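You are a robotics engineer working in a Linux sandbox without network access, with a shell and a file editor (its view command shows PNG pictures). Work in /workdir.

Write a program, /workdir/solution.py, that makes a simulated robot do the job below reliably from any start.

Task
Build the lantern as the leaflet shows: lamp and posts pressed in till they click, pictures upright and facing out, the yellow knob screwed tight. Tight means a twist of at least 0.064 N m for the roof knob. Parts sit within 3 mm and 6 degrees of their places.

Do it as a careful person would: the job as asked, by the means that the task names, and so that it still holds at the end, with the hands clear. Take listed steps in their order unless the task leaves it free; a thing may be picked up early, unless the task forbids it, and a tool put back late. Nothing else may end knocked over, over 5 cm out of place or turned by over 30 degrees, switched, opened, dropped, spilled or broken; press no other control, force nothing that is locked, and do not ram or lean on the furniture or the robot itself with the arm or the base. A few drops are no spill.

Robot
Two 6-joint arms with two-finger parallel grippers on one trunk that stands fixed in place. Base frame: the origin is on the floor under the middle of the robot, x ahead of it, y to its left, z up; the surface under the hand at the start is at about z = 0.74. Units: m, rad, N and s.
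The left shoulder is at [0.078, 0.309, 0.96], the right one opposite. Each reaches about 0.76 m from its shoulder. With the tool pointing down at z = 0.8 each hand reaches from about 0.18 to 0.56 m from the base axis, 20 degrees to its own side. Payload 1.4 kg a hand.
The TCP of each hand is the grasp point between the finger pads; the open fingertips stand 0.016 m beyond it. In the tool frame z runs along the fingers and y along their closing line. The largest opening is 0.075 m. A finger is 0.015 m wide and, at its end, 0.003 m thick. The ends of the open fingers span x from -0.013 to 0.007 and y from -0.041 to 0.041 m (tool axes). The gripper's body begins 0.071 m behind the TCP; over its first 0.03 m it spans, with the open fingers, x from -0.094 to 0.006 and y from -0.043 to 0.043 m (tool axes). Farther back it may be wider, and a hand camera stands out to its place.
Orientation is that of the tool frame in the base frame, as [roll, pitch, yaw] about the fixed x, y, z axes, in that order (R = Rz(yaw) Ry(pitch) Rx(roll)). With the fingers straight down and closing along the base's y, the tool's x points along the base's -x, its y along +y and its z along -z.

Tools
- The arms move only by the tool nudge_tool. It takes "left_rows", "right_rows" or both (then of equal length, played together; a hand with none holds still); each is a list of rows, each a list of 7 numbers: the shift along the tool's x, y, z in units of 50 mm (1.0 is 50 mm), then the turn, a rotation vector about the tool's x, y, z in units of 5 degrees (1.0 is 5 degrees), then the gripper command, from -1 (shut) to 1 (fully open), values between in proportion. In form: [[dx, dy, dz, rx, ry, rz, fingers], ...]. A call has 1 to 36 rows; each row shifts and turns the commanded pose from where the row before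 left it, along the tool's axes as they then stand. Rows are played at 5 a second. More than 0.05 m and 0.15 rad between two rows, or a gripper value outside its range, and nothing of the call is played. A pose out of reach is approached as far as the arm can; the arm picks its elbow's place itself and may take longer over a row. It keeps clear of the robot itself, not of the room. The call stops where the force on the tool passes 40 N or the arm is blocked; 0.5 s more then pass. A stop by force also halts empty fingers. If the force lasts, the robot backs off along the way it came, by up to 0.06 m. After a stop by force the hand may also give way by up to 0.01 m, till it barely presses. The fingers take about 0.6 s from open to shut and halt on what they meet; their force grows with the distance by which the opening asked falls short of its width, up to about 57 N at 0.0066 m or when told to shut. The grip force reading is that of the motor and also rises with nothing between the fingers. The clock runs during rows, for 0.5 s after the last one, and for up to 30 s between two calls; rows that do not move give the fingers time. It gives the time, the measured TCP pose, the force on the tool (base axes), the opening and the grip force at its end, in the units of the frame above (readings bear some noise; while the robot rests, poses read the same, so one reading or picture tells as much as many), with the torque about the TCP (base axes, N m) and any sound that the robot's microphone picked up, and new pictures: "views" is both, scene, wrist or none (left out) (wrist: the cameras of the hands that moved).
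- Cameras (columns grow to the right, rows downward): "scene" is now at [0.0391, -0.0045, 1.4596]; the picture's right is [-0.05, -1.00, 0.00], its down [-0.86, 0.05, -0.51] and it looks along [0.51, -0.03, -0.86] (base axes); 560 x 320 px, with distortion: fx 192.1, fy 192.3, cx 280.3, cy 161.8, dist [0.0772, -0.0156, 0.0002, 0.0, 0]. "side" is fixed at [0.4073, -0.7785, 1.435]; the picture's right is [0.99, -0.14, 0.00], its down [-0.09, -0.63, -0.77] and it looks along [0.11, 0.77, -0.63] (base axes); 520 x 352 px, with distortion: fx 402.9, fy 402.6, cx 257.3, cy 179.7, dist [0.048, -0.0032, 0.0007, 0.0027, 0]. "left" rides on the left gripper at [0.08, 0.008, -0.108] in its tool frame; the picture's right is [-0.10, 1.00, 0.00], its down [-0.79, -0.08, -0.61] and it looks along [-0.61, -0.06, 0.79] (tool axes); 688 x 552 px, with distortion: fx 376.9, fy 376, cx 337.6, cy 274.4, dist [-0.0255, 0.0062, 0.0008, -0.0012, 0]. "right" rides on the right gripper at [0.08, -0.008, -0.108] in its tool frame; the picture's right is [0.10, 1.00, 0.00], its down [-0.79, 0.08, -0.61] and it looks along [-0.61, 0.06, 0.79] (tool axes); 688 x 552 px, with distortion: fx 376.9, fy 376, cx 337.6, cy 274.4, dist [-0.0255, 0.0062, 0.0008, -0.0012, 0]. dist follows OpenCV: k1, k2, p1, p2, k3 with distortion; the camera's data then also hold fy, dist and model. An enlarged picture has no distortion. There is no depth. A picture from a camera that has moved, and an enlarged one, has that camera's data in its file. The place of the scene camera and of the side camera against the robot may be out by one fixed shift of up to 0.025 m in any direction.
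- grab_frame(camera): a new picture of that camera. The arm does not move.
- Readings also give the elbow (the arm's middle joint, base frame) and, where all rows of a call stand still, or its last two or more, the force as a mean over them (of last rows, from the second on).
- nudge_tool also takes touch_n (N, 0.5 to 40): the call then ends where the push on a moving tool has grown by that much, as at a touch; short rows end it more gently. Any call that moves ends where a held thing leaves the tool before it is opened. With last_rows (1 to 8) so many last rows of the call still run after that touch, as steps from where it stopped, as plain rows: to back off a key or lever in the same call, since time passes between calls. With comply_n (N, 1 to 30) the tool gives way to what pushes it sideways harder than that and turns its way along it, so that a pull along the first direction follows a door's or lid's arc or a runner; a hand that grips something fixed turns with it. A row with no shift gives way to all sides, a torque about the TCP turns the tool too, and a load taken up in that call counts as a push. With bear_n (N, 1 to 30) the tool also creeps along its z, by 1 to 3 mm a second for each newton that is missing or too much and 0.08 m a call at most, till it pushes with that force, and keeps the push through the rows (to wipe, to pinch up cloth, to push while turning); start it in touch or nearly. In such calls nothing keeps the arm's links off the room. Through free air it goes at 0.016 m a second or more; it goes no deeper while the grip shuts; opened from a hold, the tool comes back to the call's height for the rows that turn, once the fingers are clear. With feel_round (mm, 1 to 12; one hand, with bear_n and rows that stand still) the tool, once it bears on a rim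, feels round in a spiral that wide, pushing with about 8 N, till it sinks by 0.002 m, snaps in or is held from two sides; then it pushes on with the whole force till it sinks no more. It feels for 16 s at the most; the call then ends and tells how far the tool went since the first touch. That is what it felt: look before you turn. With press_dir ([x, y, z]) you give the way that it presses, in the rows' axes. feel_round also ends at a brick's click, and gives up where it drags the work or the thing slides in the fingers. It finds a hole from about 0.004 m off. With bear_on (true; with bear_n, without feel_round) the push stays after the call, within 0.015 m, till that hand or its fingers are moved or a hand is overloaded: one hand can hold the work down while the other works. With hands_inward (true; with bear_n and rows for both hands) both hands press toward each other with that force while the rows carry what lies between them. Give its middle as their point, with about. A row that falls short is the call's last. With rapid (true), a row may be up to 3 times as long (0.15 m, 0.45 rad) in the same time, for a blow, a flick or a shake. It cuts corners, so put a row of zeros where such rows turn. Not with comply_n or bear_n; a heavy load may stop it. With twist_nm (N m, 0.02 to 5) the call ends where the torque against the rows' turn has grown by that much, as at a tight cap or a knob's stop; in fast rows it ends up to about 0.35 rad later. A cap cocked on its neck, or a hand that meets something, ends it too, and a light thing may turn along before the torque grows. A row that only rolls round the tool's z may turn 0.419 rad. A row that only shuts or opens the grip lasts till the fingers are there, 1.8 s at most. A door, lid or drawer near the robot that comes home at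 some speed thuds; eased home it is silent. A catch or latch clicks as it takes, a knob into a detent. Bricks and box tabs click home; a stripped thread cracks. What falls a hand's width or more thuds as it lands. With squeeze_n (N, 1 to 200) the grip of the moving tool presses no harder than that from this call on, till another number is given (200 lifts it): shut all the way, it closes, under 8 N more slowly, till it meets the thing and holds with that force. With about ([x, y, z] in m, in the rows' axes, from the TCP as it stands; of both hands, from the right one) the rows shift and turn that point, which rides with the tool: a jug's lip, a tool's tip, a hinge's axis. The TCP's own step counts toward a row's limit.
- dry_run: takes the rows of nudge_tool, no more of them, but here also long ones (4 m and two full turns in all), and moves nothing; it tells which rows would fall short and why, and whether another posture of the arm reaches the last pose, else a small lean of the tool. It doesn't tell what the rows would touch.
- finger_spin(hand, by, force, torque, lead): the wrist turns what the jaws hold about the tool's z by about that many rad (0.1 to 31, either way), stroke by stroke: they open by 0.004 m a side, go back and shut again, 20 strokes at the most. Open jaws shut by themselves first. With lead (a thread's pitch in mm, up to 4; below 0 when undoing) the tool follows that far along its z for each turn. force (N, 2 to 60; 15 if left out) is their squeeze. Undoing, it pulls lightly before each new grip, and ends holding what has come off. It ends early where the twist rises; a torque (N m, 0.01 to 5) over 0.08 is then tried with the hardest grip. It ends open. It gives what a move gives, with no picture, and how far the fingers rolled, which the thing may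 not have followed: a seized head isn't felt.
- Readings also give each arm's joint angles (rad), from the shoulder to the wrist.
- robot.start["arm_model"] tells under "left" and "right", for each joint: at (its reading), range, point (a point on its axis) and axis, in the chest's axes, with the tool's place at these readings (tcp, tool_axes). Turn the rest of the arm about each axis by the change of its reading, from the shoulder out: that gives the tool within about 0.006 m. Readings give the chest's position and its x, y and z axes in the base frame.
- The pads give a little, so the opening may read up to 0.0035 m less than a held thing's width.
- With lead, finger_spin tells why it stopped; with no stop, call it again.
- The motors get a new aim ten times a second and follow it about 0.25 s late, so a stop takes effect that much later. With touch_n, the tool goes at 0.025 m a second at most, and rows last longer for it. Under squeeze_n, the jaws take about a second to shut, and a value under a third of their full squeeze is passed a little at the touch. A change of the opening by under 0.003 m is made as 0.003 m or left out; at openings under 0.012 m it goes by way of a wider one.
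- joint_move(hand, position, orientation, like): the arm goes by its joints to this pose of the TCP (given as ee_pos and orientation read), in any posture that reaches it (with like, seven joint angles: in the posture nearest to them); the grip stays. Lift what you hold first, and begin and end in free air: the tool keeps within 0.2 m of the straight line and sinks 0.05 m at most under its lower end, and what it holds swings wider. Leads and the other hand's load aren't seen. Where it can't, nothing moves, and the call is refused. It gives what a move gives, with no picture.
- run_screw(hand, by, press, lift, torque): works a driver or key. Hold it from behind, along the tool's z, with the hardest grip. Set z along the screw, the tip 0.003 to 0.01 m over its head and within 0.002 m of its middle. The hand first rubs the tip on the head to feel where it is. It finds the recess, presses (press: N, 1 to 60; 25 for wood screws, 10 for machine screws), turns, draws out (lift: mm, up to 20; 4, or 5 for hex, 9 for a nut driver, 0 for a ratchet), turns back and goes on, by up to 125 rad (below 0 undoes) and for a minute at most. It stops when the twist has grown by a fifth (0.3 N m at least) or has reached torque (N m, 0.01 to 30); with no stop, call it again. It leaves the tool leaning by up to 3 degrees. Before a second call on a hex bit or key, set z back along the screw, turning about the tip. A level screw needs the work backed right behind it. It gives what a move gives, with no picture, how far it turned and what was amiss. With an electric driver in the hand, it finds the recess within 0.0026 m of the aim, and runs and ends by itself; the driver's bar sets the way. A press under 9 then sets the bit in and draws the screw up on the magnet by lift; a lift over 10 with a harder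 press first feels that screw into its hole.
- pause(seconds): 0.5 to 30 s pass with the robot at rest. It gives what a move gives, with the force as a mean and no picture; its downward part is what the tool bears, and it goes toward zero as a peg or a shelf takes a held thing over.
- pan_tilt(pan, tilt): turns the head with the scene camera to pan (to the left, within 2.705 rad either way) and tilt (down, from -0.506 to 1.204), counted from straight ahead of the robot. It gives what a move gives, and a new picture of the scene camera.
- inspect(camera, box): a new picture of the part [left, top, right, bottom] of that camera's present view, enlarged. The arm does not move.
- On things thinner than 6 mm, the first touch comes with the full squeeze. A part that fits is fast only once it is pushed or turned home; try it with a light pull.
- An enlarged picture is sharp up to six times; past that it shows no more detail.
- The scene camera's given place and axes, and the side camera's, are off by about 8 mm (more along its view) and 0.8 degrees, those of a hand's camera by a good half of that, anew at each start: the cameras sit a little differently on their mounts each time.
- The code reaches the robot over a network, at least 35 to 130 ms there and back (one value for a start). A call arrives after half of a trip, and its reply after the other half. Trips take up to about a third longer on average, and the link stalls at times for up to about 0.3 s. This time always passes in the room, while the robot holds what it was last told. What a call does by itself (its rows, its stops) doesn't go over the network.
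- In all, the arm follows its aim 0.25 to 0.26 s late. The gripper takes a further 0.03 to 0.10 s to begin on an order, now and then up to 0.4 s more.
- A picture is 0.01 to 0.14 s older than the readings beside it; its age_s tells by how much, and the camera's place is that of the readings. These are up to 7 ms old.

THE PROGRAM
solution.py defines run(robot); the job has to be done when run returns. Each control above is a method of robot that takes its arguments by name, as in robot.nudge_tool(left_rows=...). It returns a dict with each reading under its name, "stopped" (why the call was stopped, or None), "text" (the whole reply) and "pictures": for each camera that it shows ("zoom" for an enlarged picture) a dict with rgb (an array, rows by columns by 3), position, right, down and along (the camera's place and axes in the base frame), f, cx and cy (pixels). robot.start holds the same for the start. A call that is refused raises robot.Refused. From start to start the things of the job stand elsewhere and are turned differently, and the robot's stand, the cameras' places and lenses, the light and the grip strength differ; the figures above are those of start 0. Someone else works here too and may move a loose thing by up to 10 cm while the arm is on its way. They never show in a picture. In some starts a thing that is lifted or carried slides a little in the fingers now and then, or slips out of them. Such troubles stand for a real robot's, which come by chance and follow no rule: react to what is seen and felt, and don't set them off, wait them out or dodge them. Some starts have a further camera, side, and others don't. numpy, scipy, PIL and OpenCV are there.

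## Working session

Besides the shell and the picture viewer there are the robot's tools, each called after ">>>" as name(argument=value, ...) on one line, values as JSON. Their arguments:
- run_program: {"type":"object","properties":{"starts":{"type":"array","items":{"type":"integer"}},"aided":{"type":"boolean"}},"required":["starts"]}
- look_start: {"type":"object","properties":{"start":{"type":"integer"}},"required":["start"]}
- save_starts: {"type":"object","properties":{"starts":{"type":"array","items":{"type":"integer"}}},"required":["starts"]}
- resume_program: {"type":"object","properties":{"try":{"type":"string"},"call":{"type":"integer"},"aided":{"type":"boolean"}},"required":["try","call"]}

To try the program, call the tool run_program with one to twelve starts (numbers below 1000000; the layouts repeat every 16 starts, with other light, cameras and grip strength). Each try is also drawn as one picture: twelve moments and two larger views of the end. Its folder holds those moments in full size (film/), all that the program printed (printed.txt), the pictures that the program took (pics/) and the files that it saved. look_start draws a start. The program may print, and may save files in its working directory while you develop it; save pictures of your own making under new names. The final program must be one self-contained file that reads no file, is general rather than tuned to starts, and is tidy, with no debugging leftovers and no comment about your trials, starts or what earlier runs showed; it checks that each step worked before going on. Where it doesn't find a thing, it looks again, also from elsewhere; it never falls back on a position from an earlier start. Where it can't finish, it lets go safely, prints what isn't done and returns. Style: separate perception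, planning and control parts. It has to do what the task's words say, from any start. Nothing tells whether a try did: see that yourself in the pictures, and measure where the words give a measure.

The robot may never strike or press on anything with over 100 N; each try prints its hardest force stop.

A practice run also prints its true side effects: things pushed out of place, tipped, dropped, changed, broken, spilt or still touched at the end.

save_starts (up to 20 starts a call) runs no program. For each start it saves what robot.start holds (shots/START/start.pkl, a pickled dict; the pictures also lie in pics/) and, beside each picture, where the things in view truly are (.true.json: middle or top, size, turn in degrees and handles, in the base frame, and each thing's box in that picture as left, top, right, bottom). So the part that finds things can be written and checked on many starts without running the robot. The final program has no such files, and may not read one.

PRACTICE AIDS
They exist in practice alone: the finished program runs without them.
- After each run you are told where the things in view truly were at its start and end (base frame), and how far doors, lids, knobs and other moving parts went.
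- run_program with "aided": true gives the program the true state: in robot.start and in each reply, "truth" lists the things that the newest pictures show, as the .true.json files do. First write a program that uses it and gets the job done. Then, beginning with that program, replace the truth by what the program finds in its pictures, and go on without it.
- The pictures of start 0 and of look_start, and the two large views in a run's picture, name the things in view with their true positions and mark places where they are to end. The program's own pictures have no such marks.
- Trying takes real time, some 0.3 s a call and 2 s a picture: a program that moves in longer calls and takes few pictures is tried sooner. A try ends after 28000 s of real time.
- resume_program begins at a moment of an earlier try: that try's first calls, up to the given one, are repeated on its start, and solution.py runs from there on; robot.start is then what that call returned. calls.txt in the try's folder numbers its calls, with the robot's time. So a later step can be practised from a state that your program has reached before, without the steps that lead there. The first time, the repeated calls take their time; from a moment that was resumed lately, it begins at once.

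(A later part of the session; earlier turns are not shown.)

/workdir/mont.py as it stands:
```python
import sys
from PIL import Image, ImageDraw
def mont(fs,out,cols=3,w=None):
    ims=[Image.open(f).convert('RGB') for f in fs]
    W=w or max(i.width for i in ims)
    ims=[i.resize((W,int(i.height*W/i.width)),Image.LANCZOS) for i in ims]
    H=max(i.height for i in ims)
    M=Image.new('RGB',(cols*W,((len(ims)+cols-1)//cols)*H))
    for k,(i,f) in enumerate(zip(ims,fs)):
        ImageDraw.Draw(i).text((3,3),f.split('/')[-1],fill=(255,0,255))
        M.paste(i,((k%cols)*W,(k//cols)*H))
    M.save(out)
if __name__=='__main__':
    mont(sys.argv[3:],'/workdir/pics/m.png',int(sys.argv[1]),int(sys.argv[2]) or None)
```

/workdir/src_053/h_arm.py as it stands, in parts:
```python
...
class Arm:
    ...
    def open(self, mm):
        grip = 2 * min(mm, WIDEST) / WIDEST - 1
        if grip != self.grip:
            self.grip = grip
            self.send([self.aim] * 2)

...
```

```bash
cd /workdir && python - <<'E'
import os,re
d='runs/053_start191'
calls=[l.split() for l in open(d+'/calls.txt') if l[0].isdigit()]
pic=[c for c in calls if c[3] in('inspect','grab_frame','pan_tilt')]
files=sorted([f for f in os.listdir(d+'/pics') if f.endswith('png')],key=lambda f:int(f.split('_')[0]))
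print(len(pic),len(files),files[:6])
off=len(files)-len(pic)
for c,f in zip(pic,files[off:]):
    if 436<=int(c[0])<=476: print(c,f)
E
```

```text
206 210 ['000_scene.png', '000_left.png', '000_right.png', '000_side.png', '009_scene.png', '010_zoom.png']
['439', '880.5', 's', 'inspect'] 489_zoom.png
['440', '880.8', 's', 'inspect'] 490_zoom.png
['441', '881.0', 's', 'inspect'] 491_zoom.png
['442', '881.1', 's', 'inspect'] 492_zoom.png
['443', '881.2', 's', 'inspect'] 493_zoom.png
['447', '892.6', 's', 'inspect'] 497_zoom.png
['452', '904.3', 's', 'inspect'] 503_zoom.png
['460', '917.2', 's', 'grab_frame'] 511_scene.png
['461', '917.4', 's', 'inspect'] 512_zoom.png
['462', '917.8', 's', 'inspect'] 513_zoom.png
['463', '917.9', 's', 'inspect'] 514_zoom.png
['464', '918.0', 's', 'inspect'] 515_zoom.png
['465', '918.1', 's', 'inspect'] 516_zoom.png
['467', '922.4', 's', 'inspect'] 518_zoom.png
['471', '930.9', 's', 'inspect'] 522_zoom.png
['475', '936.1', 's', 'inspect'] 526_zoom.png
```

```bash
cd /workdir && d=runs/053_start191/pics; python mont.py 4 1600 $d/493_zoom.png $d/497_zoom.png $d/503_zoom.png $d/511_scene.png $d/516_zoom.png $d/518_zoom.png $d/522_zoom.png $d/526_zoom.png
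```

```text
(no output)
```

View /workdir/pics/m.png

```text
read_image /workdir/pics/m.png failed: ret.returncode=1, ret.stderr=b'convert: the picture is 6400x2548 pixels; each side may be at most 4096\n'
```

```bash
cd /workdir && d=runs/053_start191/pics; python mont.py 4 450 $d/493_zoom.png $d/497_zoom.png $d/503_zoom.png $d/511_scene.png $d/516_zoom.png $d/518_zoom.png $d/522_zoom.png $d/526_zoom.png
```

```text
(no output)
```

View /workdir/pics/m.png

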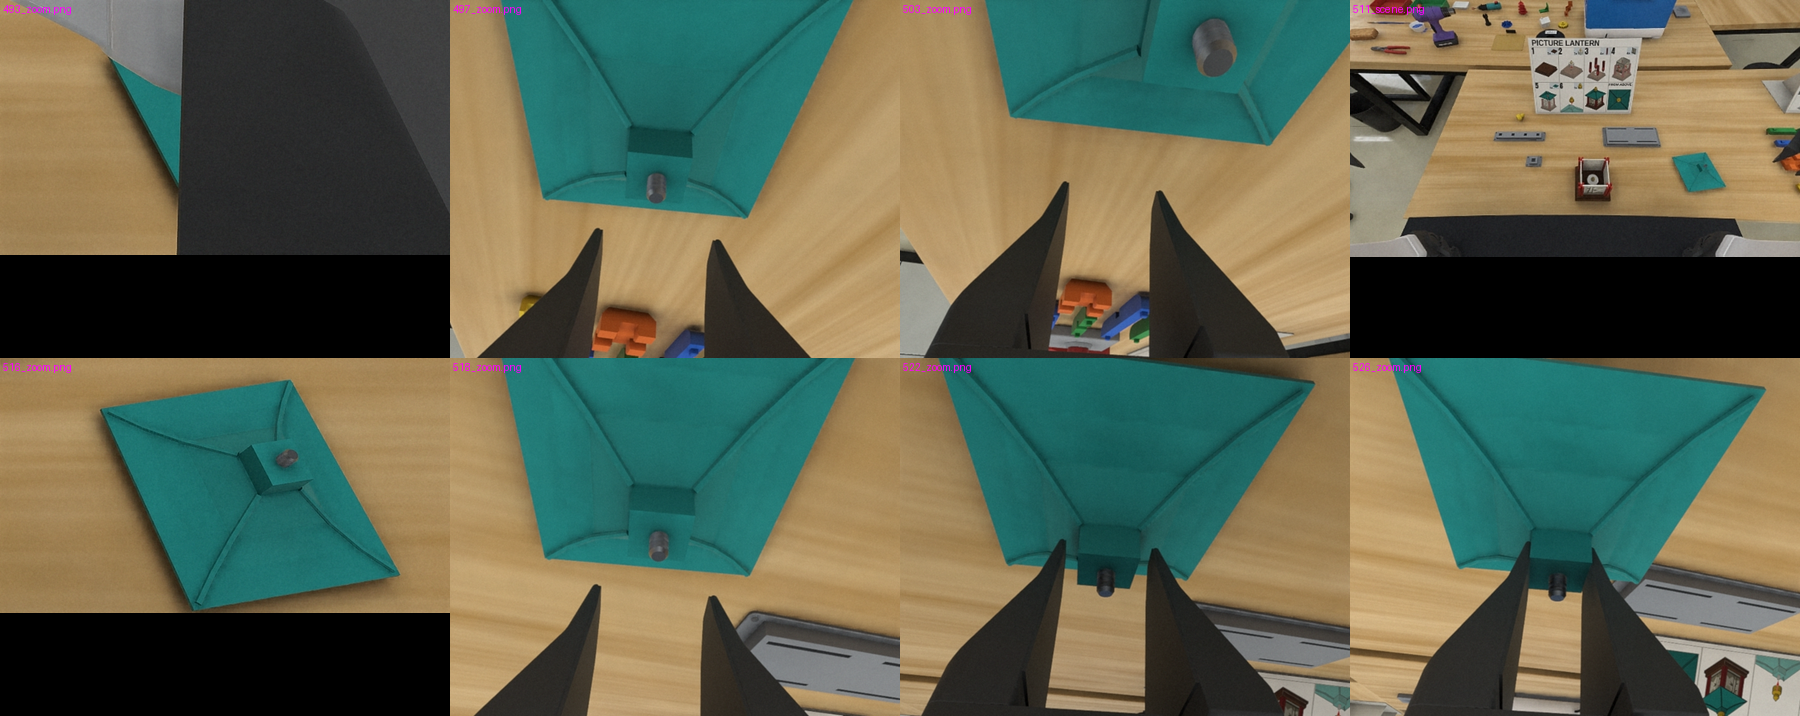

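>>> run_program(starts=[197,199,205,206,213,215,221,222,192,195,201,203])

```text
start 197: the program ran to its end; ended at 1420 s after 624 calls; force stops 0; side effects: none; picture: runs/054_start197/film.png
truly, at the start (base frame, m): lantern base middle [0.447, -0.018, 0.753], turned -25.0 degrees; picture panel middle [0.45, -0.18, 0.789], turned -90.0 degrees; picture panel middle [0.51, -0.18, 0.789], turned -90.0 degrees; picture panel middle [0.45, -0.29, 0.789], turned -90.0 degrees; picture panel middle [0.51, -0.29, 0.789], turned -90.0 degrees; lantern roof middle [0.317, -0.261, 0.772], turned 121.0 degrees; corner post middle [0.48, 0.295, 0.798], turned -90.0 degrees; corner post middle [0.48, 0.245, 0.798], turned -90.0 degrees; corner post middle [0.48, 0.195, 0.798], turned -90.0 degrees; corner post middle [0.48, 0.145, 0.798], turned -90.0 degrees; candle lamp middle [0.319, 0.328, 0.758], turned 127.0 degrees; roof knob middle [0.553, 0.22, 0.752], turned 58.0 degrees
truly, at the end (base frame, m): lantern base middle [0.279, -0.065, 0.753], turned 90.0 degrees; picture panel middle [0.279, -0.023, 0.811], turned -180.0 degrees; picture panel middle [0.321, -0.065, 0.811], turned 90.0 degrees; picture panel middle [0.237, -0.065, 0.811], turned -90.0 degrees; picture panel middle [0.28, -0.107, 0.811], turned 0.0 degrees; lantern roof middle [0.28, -0.064, 0.883], turned -90.0 degrees; corner post middle [0.321, -0.107, 0.806], turned -179.0 degrees; corner post middle [0.237, -0.107, 0.806], turned -179.0 degrees; corner post middle [0.321, -0.023, 0.806], turned -179.0 degrees; corner post middle [0.237, -0.023, 0.806], turned 180.0 degrees; candle lamp middle [0.279, -0.065, 0.783], turned -89.0 degrees; roof knob middle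 [0.28, -0.064, 0.921], turned -128.0 degrees; cap block middle [0.37, -0.78, 0.755], turned -90.0 degrees
The lantern is built.

start 199: the program ran to its end; ended at 1492 s after 653 calls; force stops 0; side effects: none; picture: runs/054_start199/film.png
truly, at the start (base frame, m): lantern base middle [0.422, -0.003, 0.753], turned -107.0 degrees; picture panel middle [0.45, -0.18, 0.789], turned -90.0 degrees; picture panel middle [0.51, -0.18, 0.789], turned -90.0 degrees; picture panel middle [0.45, -0.29, 0.789], turned -90.0 degrees; picture panel middle [0.51, -0.29, 0.789], turned -90.0 degrees; lantern roof middle [0.339, -0.241, 0.772], turned 157.0 degrees; corner post middle [0.48, 0.295, 0.798], turned -90.0 degrees; corner post middle [0.48, 0.245, 0.798], turned -90.0 degrees; corner post middle [0.48, 0.195, 0.798], turned -90.0 degrees; corner post middle [0.48, 0.145, 0.798], turned -90.0 degrees; candle lamp middle [0.489, 0.383, 0.758], turned -135.0 degrees; roof knob middle [0.536, 0.079, 0.752], turned 80.0 degrees; cap block middle [0.37, -0.78, 0.755], turned -90.0 degrees
truly, at the end (base frame, m): lantern base middle [0.291, -0.07, 0.753], turned 180.0 degrees; picture panel middle [0.249, -0.07, 0.811], turned -90.0 degrees; picture panel middle [0.291, -0.028, 0.811], turned 180.0 degrees; picture panel middle [0.29, -0.112, 0.811], turned 0.0 degrees; picture panel middle [0.333, -0.071, 0.811], turned 90.0 degrees; lantern roof middle [0.291, -0.07, 0.883], turned -180.0 degrees; corner post middle [0.333, -0.112, 0.806], turned -180.0 degrees; corner post middle [0.249, -0.112, 0.806], turned -180.0 degrees; corner post middle [0.333, -0.028, 0.806], turned -180.0 degrees; corner post middle [0.249, -0.028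, 0.806], turned 180.0 degrees; candle lamp middle [0.291, -0.07, 0.783], turned 89.0 degrees; roof knob middle [0.291, -0.07, 0.921], turned 140.0 degrees; cap block middle [0.37, -0.78, 0.755], turned -90.0 degrees
The lantern is built.

start 205: the program ran to its end; ended at 1496 s after 642 calls; force stops 0; side effects: none; picture: runs/054_start205/film.png
truly, at the start (base frame, m): lantern base middle [0.383, -0.08, 0.753], turned 161.0 degrees; picture panel middle [0.45, -0.28, 0.789], turned -90.0 degrees; picture panel middle [0.51, -0.28, 0.789], turned -90.0 degrees; picture panel middle [0.45, -0.39, 0.789], turned -90.0 degrees; picture panel middle [0.51, -0.39, 0.789], turned -90.0 degrees; lantern roof middle [0.286, -0.352, 0.772], turned 168.0 degrees; corner post middle [0.48, 0.195, 0.798], turned -90.0 degrees; corner post middle [0.48, 0.145, 0.798], turned -90.0 degrees; corner post middle [0.48, 0.095, 0.798], turned -90.0 degrees; corner post middle [0.48, 0.045, 0.798], turned -90.0 degrees; candle lamp middle [0.253, -0.192, 0.758], turned -81.0 degrees; roof knob middle [0.305, 0.107, 0.752], turned -14.0 degrees
truly, at the end (base frame, m): lantern base middle [0.293, -0.076, 0.753], turned 178.0 degrees; picture panel middle [0.251, -0.075, 0.811], turned -92.0 degrees; picture panel middle [0.294, -0.034, 0.811], turned 178.0 degrees; picture panel middle [0.292, -0.118, 0.811], turned -2.0 degrees; picture panel middle [0.335, -0.078, 0.811], turned 88.0 degrees; lantern roof middle [0.293, -0.076, 0.883], turned -2.0 degrees; corner post middle [0.333, -0.12, 0.806], turned 178.0 degrees; corner post middle [0.249, -0.117, 0.806], turned 178.0 degrees; corner post middle [0.336, -0.036, 0.806], turned 178.0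 degrees; corner post middle [0.252, -0.033, 0.806], turned 178.0 degrees; candle lamp middle [0.293, -0.076, 0.783], turned 178.0 degrees; roof knob middle [0.293, -0.076, 0.921], turned -54.0 degrees
The lantern is built.

start 206: the program ran to its end; ended at 1494 s after 656 calls; force stops 0; side effects: none; picture: runs/054_start206/film.png
truly, at the start (base frame, m): lantern base middle [0.311, 0.011, 0.753], turned -161.0 degrees; picture panel middle [0.45, -0.13, 0.789], turned -90.0 degrees; picture panel middle [0.51, -0.13, 0.789], turned -90.0 degrees; picture panel middle [0.45, -0.24, 0.789], turned -90.0 degrees; picture panel middle [0.51, -0.24, 0.789], turned -90.0 degrees; lantern roof middle [0.309, -0.231, 0.772], turned -114.0 degrees; corner post middle [0.48, 0.345, 0.798], turned -90.0 degrees; corner post middle [0.48, 0.295, 0.798], turned -90.0 degrees; corner post middle [0.48, 0.245, 0.798], turned -90.0 degrees; corner post middle [0.48, 0.195, 0.798], turned -90.0 degrees; candle lamp middle [0.531, 0.287, 0.758], turned 47.0 degrees; roof knob middle [0.242, 0.135, 0.752], turned -54.0 degrees; cap block middle [0.37, -0.73, 0.755], turned -90.0 degrees
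truly, at the end (base frame, m): lantern base middle [0.281, -0.065, 0.753], turned -180.0 degrees; picture panel middle [0.281, -0.023, 0.811], turned -180.0 degrees; picture panel middle [0.324, -0.065, 0.811], turned 90.0 degrees; picture panel middle [0.239, -0.065, 0.811], turned -90.0 degrees; picture panel middle [0.282, -0.107, 0.811], turned 0.0 degrees; lantern roof middle [0.282, -0.064, 0.883], turned -180.0 degrees; corner post middle [0.323, -0.107, 0.806], turned -180.0 degrees; corner post middle [0.239, -0.107, 0.806], turned -180.0 degrees; corner post middle [0.323, -0.023, 0.806], turned -179.0 degrees; corner post middle [0.239, -0.023, 0.806], turned -180.0 degrees; candle lamp middle [0.281, -0.065, 0.783], turned -90.0 degrees; roof knob middle [0.282, -0.064, 0.921], turned -173.0 degrees; cap block middle [0.37, -0.73, 0.755], turned -90.0 degrees
The lantern is built.

start 213: the program ran to its end; ended at 1449 s after 632 calls; force stops 0; side effects: none; picture: runs/054_start213/film.png
truly, at the start (base frame, m): lantern base middle [0.447, -0.018, 0.753], turned -25.0 degrees; picture panel middle [0.45, -0.18, 0.789], turned -90.0 degrees; picture panel middle [0.51, -0.18, 0.789], turned -90.0 degrees; picture panel middle [0.45, -0.29, 0.789], turned -90.0 degrees; picture panel middle [0.51, -0.29, 0.789], turned -90.0 degrees; lantern roof middle [0.317, -0.261, 0.772], turned 121.0 degrees; corner post middle [0.48, 0.295, 0.798], turned -90.0 degrees; corner post middle [0.48, 0.245, 0.798], turned -90.0 degrees; corner post middle [0.48, 0.195, 0.798], turned -90.0 degrees; corner post middle [0.48, 0.145, 0.798], turned -90.0 degrees; candle lamp middle [0.319, 0.328, 0.758], turned 127.0 degrees; roof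 knob middle [0.553, 0.22, 0.752], turned 58.0 degrees; leaflet middle [0.731, -0.057, 0.873], turned -100.0 degrees
truly, at the end (base frame, m): lantern base middle [0.276, -0.069, 0.753], turned 90.0 degrees; picture panel middle [0.275, -0.027, 0.811], turned -180.0 degrees; picture panel middle [0.318, -0.068, 0.811], turned 90.0 degrees; picture panel middle [0.233, -0.068, 0.811], turned -90.0 degrees; picture panel middle [0.276, -0.11, 0.811], turned 0.0 degrees; lantern roof middle [0.276, -0.068, 0.883], turned -89.0 degrees; corner post middle [0.318, -0.11, 0.806], turned -179.0 degrees; corner post middle [0.234, -0.111, 0.806], turned -180.0 degrees; corner post middle [0.317, -0.026, 0.806], turned 180.0 degrees; corner post middle [0.233, -0.027, 0.806], turned -180.0 degrees; candle lamp middle [0.276, -0.069, 0.783], turned -90.0 degrees; roof knob middle [0.276, -0.068, 0.921], turned -130.0 degrees; cap block middle [0.37, -0.78, 0.755], turned -90.0 degrees
The lantern is built.

start 215: the program ran to its end; ended at 1549 s after 676 calls; force stops 0; side effects: none; picture: runs/054_start215/film.png
truly, at the start (base frame, m): lantern base middle [0.422, -0.003, 0.753], turned -107.0 degrees; picture panel middle [0.45, -0.18, 0.789], turned -90.0 degrees; picture panel middle [0.51, -0.18, 0.789], turned -90.0 degrees; picture panel middle [0.45, -0.29, 0.789], turned -90.0 degrees; picture panel middle [0.51, -0.29, 0.789], turned -90.0 degrees; lantern roof middle [0.339, -0.241, 0.772], turned 157.0 degrees; corner post middle [0.48, 0.295, 0.798], turned -90.0 degrees; corner post middle [0.48, 0.245, 0.798], turned -90.0 degrees; corner post middle [0.48, 0.195, 0.798], turned -90.0 degrees; corner post middle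 [0.48, 0.145, 0.798], turned -90.0 degrees; candle lamp middle [0.489, 0.383, 0.758], turned -135.0 degrees; roof knob middle [0.536, 0.079, 0.752], turned 80.0 degrees
truly, at the end (base frame, m): lantern base middle [0.289, -0.069, 0.753], turned 179.0 degrees; picture panel middle [0.248, -0.068, 0.811], turned -91.0 degrees; picture panel middle [0.291, -0.027, 0.811], turned 179.0 degrees; picture panel middle [0.289, -0.111, 0.811], turned -1.0 degrees; picture panel middle [0.331, -0.07, 0.811], turned 89.0 degrees; lantern roof middle [0.29, -0.069, 0.883], turned 89.0 degrees; corner post middle [0.33, -0.112, 0.806], turned 178.0 degrees; corner post middle [0.246, -0.11, 0.806], turned 179.0 degrees; corner post middle [0.332, -0.028, 0.806], turned 179.0 degrees; corner post middle [0.248, -0.026, 0.806], turned 178.0 degrees; candle lamp middle [0.289, -0.069, 0.783], turned 88.0 degrees; roof knob middle [0.29, -0.069, 0.921], turned 180.0 degrees; cap block middle [0.37, -0.78, 0.755], turned -90.0 degrees
Setback: the right arm was stopped: stopped in row 7 (right hand): the held thing left the tool; the commanded pose is now the measured one
The lantern is built.

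start 221: the program ran to its end; ended at 1480 s after 656 calls; force stops 0; side effects: none; picture: runs/054_start221/film.png
truly, at the start (base frame, m): lantern base middle [0.383, -0.08, 0.753], turned 161.0 degrees; picture panel middle [0.45, -0.28, 0.789], turned -90.0 degrees; picture panel middle [0.51, -0.28, 0.789], turned -90.0 degrees; picture panel middle [0.45, -0.39, 0.789], turned -90.0 degrees; picture panel middle [0.51, -0.39, 0.789], turned -90.0 degrees; lantern roof middle [0.286, -0.352, 0.772], turned 168.0 degrees; corner post middle [0.48, 0.195, 0.798], turned -90.0 degrees; corner post middle [0.48, 0.145, 0.798], turned -90.0 degrees; corner post middle [0.48, 0.095, 0.798], turned -90.0 degrees; corner post middle [0.48, 0.045, 0.798], turned -90.0 degrees; candle lamp middle [0.253, -0.192, 0.758], turned -81.0 degrees; roof knob middle [0.305, 0.107, 0.752], turned -14.0 degrees; leaflet middle [0.674, -0.184, 0.873], turned -82.0 degrees
truly, at the end (base frame, m): lantern base middle [0.29, -0.072, 0.753], turned 179.0 degrees; picture panel middle [0.248, -0.071, 0.811], turned -91.0 degrees; picture panel middle [0.29, -0.03, 0.811], turned 179.0 degrees; picture panel middle [0.289, -0.114, 0.811], turned -1.0 degrees; picture panel middle [0.332, -0.073, 0.811], turned 89.0 degrees; lantern roof middle [0.29, -0.072, 0.883], turned -1.0 degrees; corner post middle [0.331, -0.115, 0.806], turned 179.0 degrees; corner post middle [0.247, -0.113, 0.806], turned 179.0 degrees; corner post middle [0.333, -0.031, 0.806], turned 179.0 degrees; corner post middle [0.249, -0.029, 0.806], turned 179.0 degrees; candle lamp middle [0.29, -0.072, 0.783], turned 178.0 degrees; roof knob middle [0.29, -0.072, 0.921],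 turned 58.0 degrees
Setback: the roof is not where it was
The lantern is built.

start 222: the program ran to its end; ended at 1558 s after 678 calls; force stops 0; side effects: none; picture: runs/054_start222/film.png
truly, at the start (base frame, m): lantern base middle [0.311, 0.011, 0.753], turned -161.0 degrees; picture panel middle [0.45, -0.13, 0.789], turned -90.0 degrees; picture panel middle [0.51, -0.13, 0.789], turned -90.0 degrees; picture panel middle [0.45, -0.24, 0.789], turned -90.0 degrees; picture panel middle [0.51, -0.24, 0.789], turned -90.0 degrees; lantern roof middle [0.309, -0.231, 0.772], turned -114.0 degrees; corner post middle [0.48, 0.345, 0.798], turned -90.0 degrees; corner post middle [0.48, 0.295, 0.798], turned -90.0 degrees; corner post middle [0.48, 0.245, 0.798], turned -90.0 degrees; corner post middle [0.48, 0.195, 0.798], turned -90.0 degrees; candle lamp middle [0.531, 0.287, 0.758], turned 47.0 degrees; roof knob middle [0.242, 0.135, 0.752], turned -54.0 degrees
truly, at the end (base frame, m): lantern base middle [0.282, -0.065, 0.753], turned -179.0 degrees; picture panel middle [0.281, -0.023, 0.811], turned -179.0 degrees; picture panel middle [0.323, -0.065, 0.811], turned 91.0 degrees; picture panel middle [0.239, -0.066, 0.811], turned -89.0 degrees; picture panel middle [0.282, -0.107, 0.811], turned 1.0 degrees; lantern roof middle [0.282, -0.065, 0.883], turned -89.0 degrees; corner post middle [0.324, -0.106, 0.806], turned -179.0 degrees; corner post middle [0.24, -0.108, 0.806], turned -179.0 degrees; corner post middle [0.323, -0.022, 0.806], turned -180.0 degrees; corner post middle [0.239, -0.024, 0.806], turned -180.0 degrees; candle lamp middle [0.282, -0.065, 0.783], turned -90.0 degrees; roof knob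 middle [0.282, -0.065, 0.921], turned -167.0 degrees; cap block middle [0.37, -0.73, 0.755], turned -90.0 degrees
The lantern is built.

start 192: the program ran to its end; ended at 1486 s after 622 calls; force stops 0; side effects: none; picture: runs/054_start192/film.png
truly, at the start (base frame, m): lantern base middle [0.39, -0.094, 0.753], turned 53.0 degrees; picture panel middle [0.5, -0.28, 0.789], turned -90.0 degrees; picture panel middle [0.56, -0.28, 0.789], turned -90.0 degrees; picture panel middle [0.5, -0.39, 0.789], turned -90.0 degrees; picture panel middle [0.56, -0.39, 0.789], turned -90.0 degrees; lantern roof middle [0.356, -0.31, 0.772], turned -94.0 degrees; corner post middle [0.53, 0.195, 0.798], turned -90.0 degrees; corner post middle [0.53, 0.145, 0.798], turned -90.0 degrees; corner post middle [0.53, 0.095, 0.798], turned -90.0 degrees; corner post middle [0.53, 0.045, 0.798], turned -90.0 degrees; candle lamp middle [0.374, 0.146, 0.758], turned -130.0 degrees; roof knob middle [0.608, 0.269, 0.752], turned 148.0 degrees
truly, at the end (base frame, m): lantern base middle [0.306, -0.096, 0.753], turned -90.0 degrees; picture panel middle [0.264, -0.096, 0.811], turned -90.0 degrees; picture panel middle [0.307, -0.054, 0.811], turned 179.0 degrees; picture panel middle [0.305, -0.138, 0.811], turned 0.0 degrees; picture panel middle [0.348, -0.096, 0.811], turned 90.0 degrees; lantern roof middle [0.306, -0.096, 0.883], turned -90.0 degrees; corner post middle [0.348, -0.138, 0.806], turned -180.0 degrees; corner post middle [0.264, -0.138, 0.806], turned 179.0 degrees; corner post middle [0.348, -0.054, 0.806], turned 180.0 degrees; corner post middle [0.264, -0.054, 0.806], turned 180.0 degrees; candle lamp middle [0.306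, -0.096, 0.783], turned 0.0 degrees; roof knob middle [0.306, -0.096, 0.921], turned 20.0 degrees
The lantern is built.

start 195: the program ran to its end; ended at 1695 s after 770 calls; force stops 0; side effects: none; picture: runs/054_start195/film.png
truly, at the start (base frame, m): lantern base middle [0.367, 0.247, 0.753], turned -93.0 degrees; picture panel middle [0.45, -0.28, 0.789], turned -90.0 degrees; picture panel middle [0.51, -0.28, 0.789], turned -90.0 degrees; picture panel middle [0.45, -0.39, 0.789], turned -90.0 degrees; picture panel middle [0.51, -0.39, 0.789], turned -90.0 degrees; lantern roof middle [0.32, -0.219, 0.772], turned -103.0 degrees; corner post middle [0.48, 0.195, 0.798], turned -90.0 degrees; corner post middle [0.48, 0.145, 0.798], turned -90.0 degrees; corner post middle [0.48, 0.095, 0.798], turned -90.0 degrees; corner post middle [0.48, 0.045, 0.798], turned -90.0 degrees; candle lamp middle [0.498, -0.096, 0.758], turned -29.0 degrees; roof knob middle [0.573, 0.2, 0.752], turned 122.0 degrees; leaflet middle [0.724, -0.155, 0.873], turned -98.0 degrees
truly, at the end (base frame, m): lantern base middle [0.292, -0.077, 0.753], turned 89.0 degrees; picture panel middle [0.25, -0.077, 0.811], turned -91.0 degrees; picture panel middle [0.293, -0.035, 0.811], turned 179.0 degrees; picture panel middle [0.292, -0.119, 0.811], turned -1.0 degrees; picture panel middle [0.335, -0.078, 0.811], turned 89.0 degrees; lantern roof middle [0.293, -0.077, 0.883], turned 179.0 degrees; corner post middle [0.334, -0.12, 0.806], turned 179.0 degrees; corner post middle [0.25, -0.119, 0.806], turned -180.0 degrees; corner post middle [0.335, -0.036, 0.806], turned 180.0 degrees; corner post middle [0.251, -0.035, 0.806], turned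 179.0 degrees; candle lamp middle [0.292, -0.077, 0.783], turned 88.0 degrees; roof knob middle [0.293, -0.077, 0.921], turned -54.0 degrees
Setback: the lamp is not where it was
Setback: the lamp is not where it was
Setback: the lamp is not where it was
Setback: the lamp is not where it was
The lantern is built.

start 201: the program ran to its end; ended at 1625 s after 693 calls; force stops 0; side effects: none; picture: runs/054_start201/film.png
truly, at the start (base frame, m): lantern base middle [0.308, 0.043, 0.753], turned -23.0 degrees; picture panel middle [0.45, -0.18, 0.789], turned -90.0 degrees; picture panel middle [0.51, -0.18, 0.789], turned -90.0 degrees; picture panel middle [0.45, -0.29, 0.789], turned -90.0 degrees; picture panel middle [0.51, -0.29, 0.789], turned -90.0 degrees; lantern roof middle [0.315, -0.209, 0.772], turned -117.0 degrees; corner post middle [0.48, 0.295, 0.798], turned -90.0 degrees; corner post middle [0.48, 0.245, 0.798], turned -90.0 degrees; corner post middle [0.48, 0.195, 0.798], turned -90.0 degrees; corner post middle [0.48, 0.145, 0.798], turned -90.0 degrees; candle lamp middle [0.583, 0.38, 0.758], turned -85.0 degrees; roof knob middle [0.576, 0.308, 0.752], turned -37.0 degrees; cap block middle [0.37, -0.78, 0.755], turned -90.0 degrees
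truly, at the end (base frame, m): lantern base middle [0.278, -0.069, 0.753], turned 90.0 degrees; picture panel middle [0.237, -0.069, 0.811], turned -91.0 degrees; picture panel middle [0.278, -0.028, 0.811], turned 179.0 degrees; picture panel middle [0.278, -0.112, 0.811], turned 0.0 degrees; picture panel middle [0.32, -0.07, 0.811], turned 89.0 degrees; lantern roof middle [0.279, -0.069, 0.883], turned -90.0 degrees; corner post middle [0.32, -0.112, 0.806], turned 179.0 degrees; corner post middle [0.236, -0.111, 0.806], turned 180.0 degrees; corner post middle [0.321, -0.028, 0.806], turned 180.0 degrees; corner post middle [0.237, -0.027, 0.806], turned 179.0 degrees; candle lamp middle [0.278, -0.069, 0.783], turned 180.0 degrees; roof knob middle [0.279, -0.069, 0.921], turned -6.0 degrees; cap block middle [0.37, -0.78, 0.755], turned -90.0 degrees
The lantern is built.

start 203: the program ran to its end; ended at 1450 s after 664 calls; force stops 0; side effects: none; picture: runs/054_start203/film.png
truly, at the start (base frame, m): lantern base middle [0.475, -0.212, 0.753], turned 42.0 degrees; picture panel middle [0.45, -0.38, 0.789], turned -90.0 degrees; picture panel middle [0.51, -0.38, 0.789], turned -90.0 degrees; picture panel middle [0.45, -0.49, 0.789], turned -90.0 degrees; picture panel middle [0.51, -0.49, 0.789], turned -90.0 degrees; lantern roof middle [0.314, -0.46, 0.772], turned -147.0 degrees; corner post middle [0.48, 0.095, 0.798], turned -90.0 degrees; corner post middle [0.48, 0.045, 0.798], turned -90.0 degrees; corner post middle [0.48, -0.005, 0.798], turned -90.0 degrees; corner post middle [0.48, -0.055, 0.798], turned -90.0 degrees; candle lamp middle [0.271, -0.21, 0.758], turned -17.0 degrees; roof knob middle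 [0.273, -0.064, 0.752], turned -30.0 degrees
truly, at the end (base frame, m): lantern base middle [0.325, -0.149, 0.753], turned 158.0 degrees; picture panel middle [0.309, -0.189, 0.811], turned -22.0 degrees; picture panel middle [0.285, -0.134, 0.811], turned -112.0 degrees; picture panel middle [0.363, -0.164, 0.811], turned 68.0 degrees; picture panel middle [0.34, -0.11, 0.811], turned 158.0 degrees; lantern roof middle [0.325, -0.149, 0.883], turned -112.0 degrees; corner post middle [0.348, -0.204, 0.806], turned -21.0 degrees; corner post middle [0.27, -0.173, 0.806], turned 158.0 degrees; corner post middle [0.379, -0.126, 0.806], turned -21.0 degrees; corner post middle [0.301, -0.095, 0.806], turned -21.0 degrees; candle lamp middle [0.325, -0.149, 0.783], turned -23.0 degrees; roof knob middle [0.325, -0.149, 0.921], turned 64.0 degrees
The lantern is built.
```

```bash
cd /workdir && ls runs/054_start195/film; f=""; for s in 197 199 205 206 213 215 221 222 192 195 201 203; do f="$f $(ls runs/054_start$s/film/*.png | sort | tail -1)"; done; python mont.py 4 480 $f; cp pics/m.png pics/m_end.png; ls runs/054_start195/pics | grep png | sort -n | head -90 | tr '\n' ' '
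```

```text
00_0s.png
01_56s.png
02_103s.png
03_182s.png
04_272s.png
05_406s.png
06_566s.png
07_788s.png
08_978s.png
09_1212s.png
10_1432s.png
11_1695s.png
000_left.png 000_right.png 000_scene.png 000_side.png 009_scene.png 010_zoom.png 011_zoom.png 012_zoom.png 013_zoom.png 014_zoom.png 015_zoom.png 016_zoom.png 017_zoom.png 019_zoom.png 020_zoom.png 021_left.png 024_left.png 027_left.png 031_left.png 034_zoom.png 035_zoom.png 036_right.png 040_right.png 043_right.png 046_right.png 050_zoom.png 051_zoom.png 052_zoom.png 053_zoom.png 055_zoom.png 056_zoom.png 057_zoom.png 058_zoom.png 061_zoom.png 062_zoom.png 066_zoom.png 074_zoom.png 078_zoom.png 081_zoom.png 088_zoom.png 089_zoom.png 090_zoom.png 091_zoom.png 092_zoom.png 096_zoom.png 097_zoom.png 102_zoom.png 103_zoom.png 104_left.png 105_zoom.png 106_zoom.png 107_zoom.png 113_scene.png 114_zoom.png 115_zoom.png 116_zoom.png 117_zoom.png 118_zoom.png 119_zoom.png 120_zoom.png 122_zoom.png 123_zoom.png 127_zoom.png 128_zoom.png 129_left.png 130_zoom.png 131_zoom.png 132_zoom.png 139_scene.png 140_zoom.png 141_zoom.png 142_zoom.png 143_zoom.png 144_zoom.png 145_zoom.png 146_zoom.png 148_zoom.png 149_zoom.png 153_zoom.png 154_zoom.png 155_left.png 156_zoom.png 157_zoom.png 158_zoom.png 164_scene.png 165_zoom.png 166_zoom.png 167_zoom.png 168_zoom.png 169_zoom.png 
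```

View /workdir/pics/m_end.png

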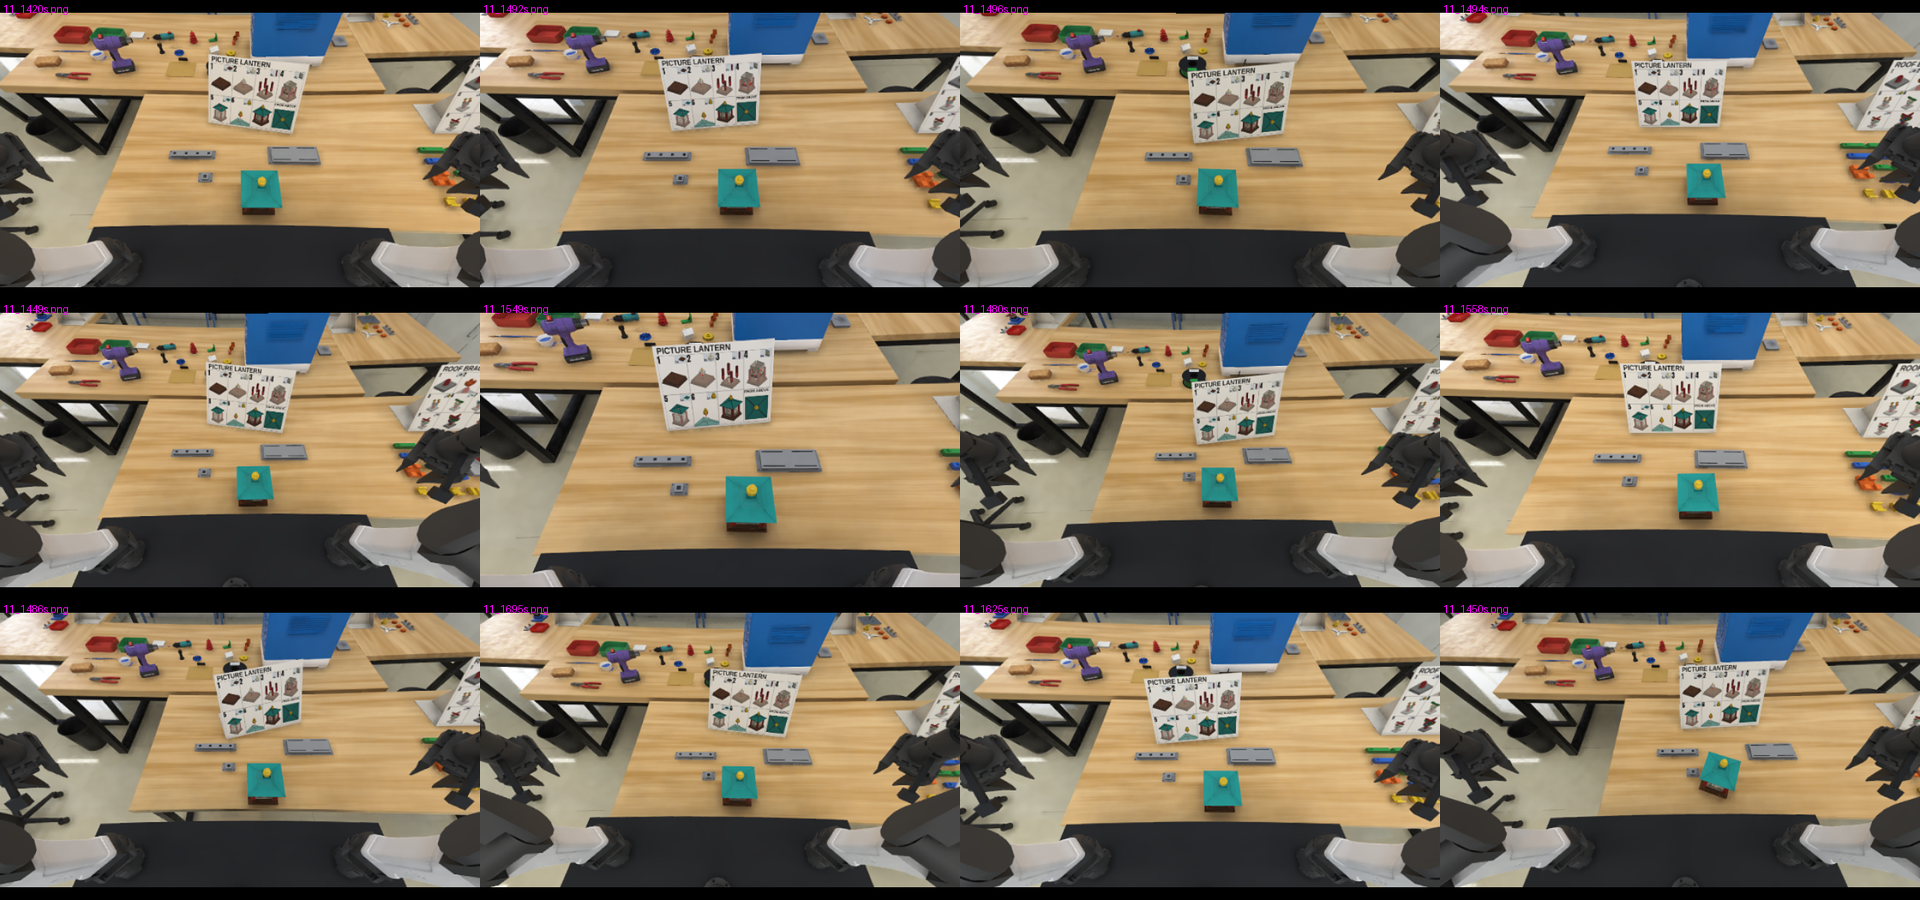

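```bash
cd /workdir && d=runs/054_start195/pics; python mont.py 6 320 $d/081_zoom.png $d/088_zoom.png $d/092_zoom.png $d/096_zoom.png $d/097_zoom.png $d/102_zoom.png $d/103_zoom.png $d/104_left.png $d/105_zoom.png $d/106_zoom.png $d/107_zoom.png $d/113_scene.png $d/120_zoom.png $d/122_zoom.png $d/123_zoom.png $d/127_zoom.png $d/128_zoom.png $d/129_left.png; ls $d | grep png | sort -n | sed -n 90,135p | tr '\n' ' '
```

```text
169_zoom.png 170_zoom.png 171_zoom.png 173_zoom.png 174_zoom.png 178_zoom.png 184_zoom.png 189_zoom.png 191_zoom.png 198_zoom.png 199_zoom.png 200_zoom.png 201_zoom.png 202_zoom.png 205_zoom.png 206_zoom.png 212_zoom.png 213_zoom.png 214_left.png 215_zoom.png 216_zoom.png 217_zoom.png 223_scene.png 224_zoom.png 225_zoom.png 226_zoom.png 227_zoom.png 228_zoom.png 229_zoom.png 230_zoom.png 232_zoom.png 233_zoom.png 236_zoom.png 241_zoom.png 245_zoom.png 247_right.png 252_right.png 256_right.png 258_right.png 263_right.png 267_zoom.png 272_zoom.png 281_zoom.png 282_zoom.png 283_zoom.png 284_zoom.png 
```

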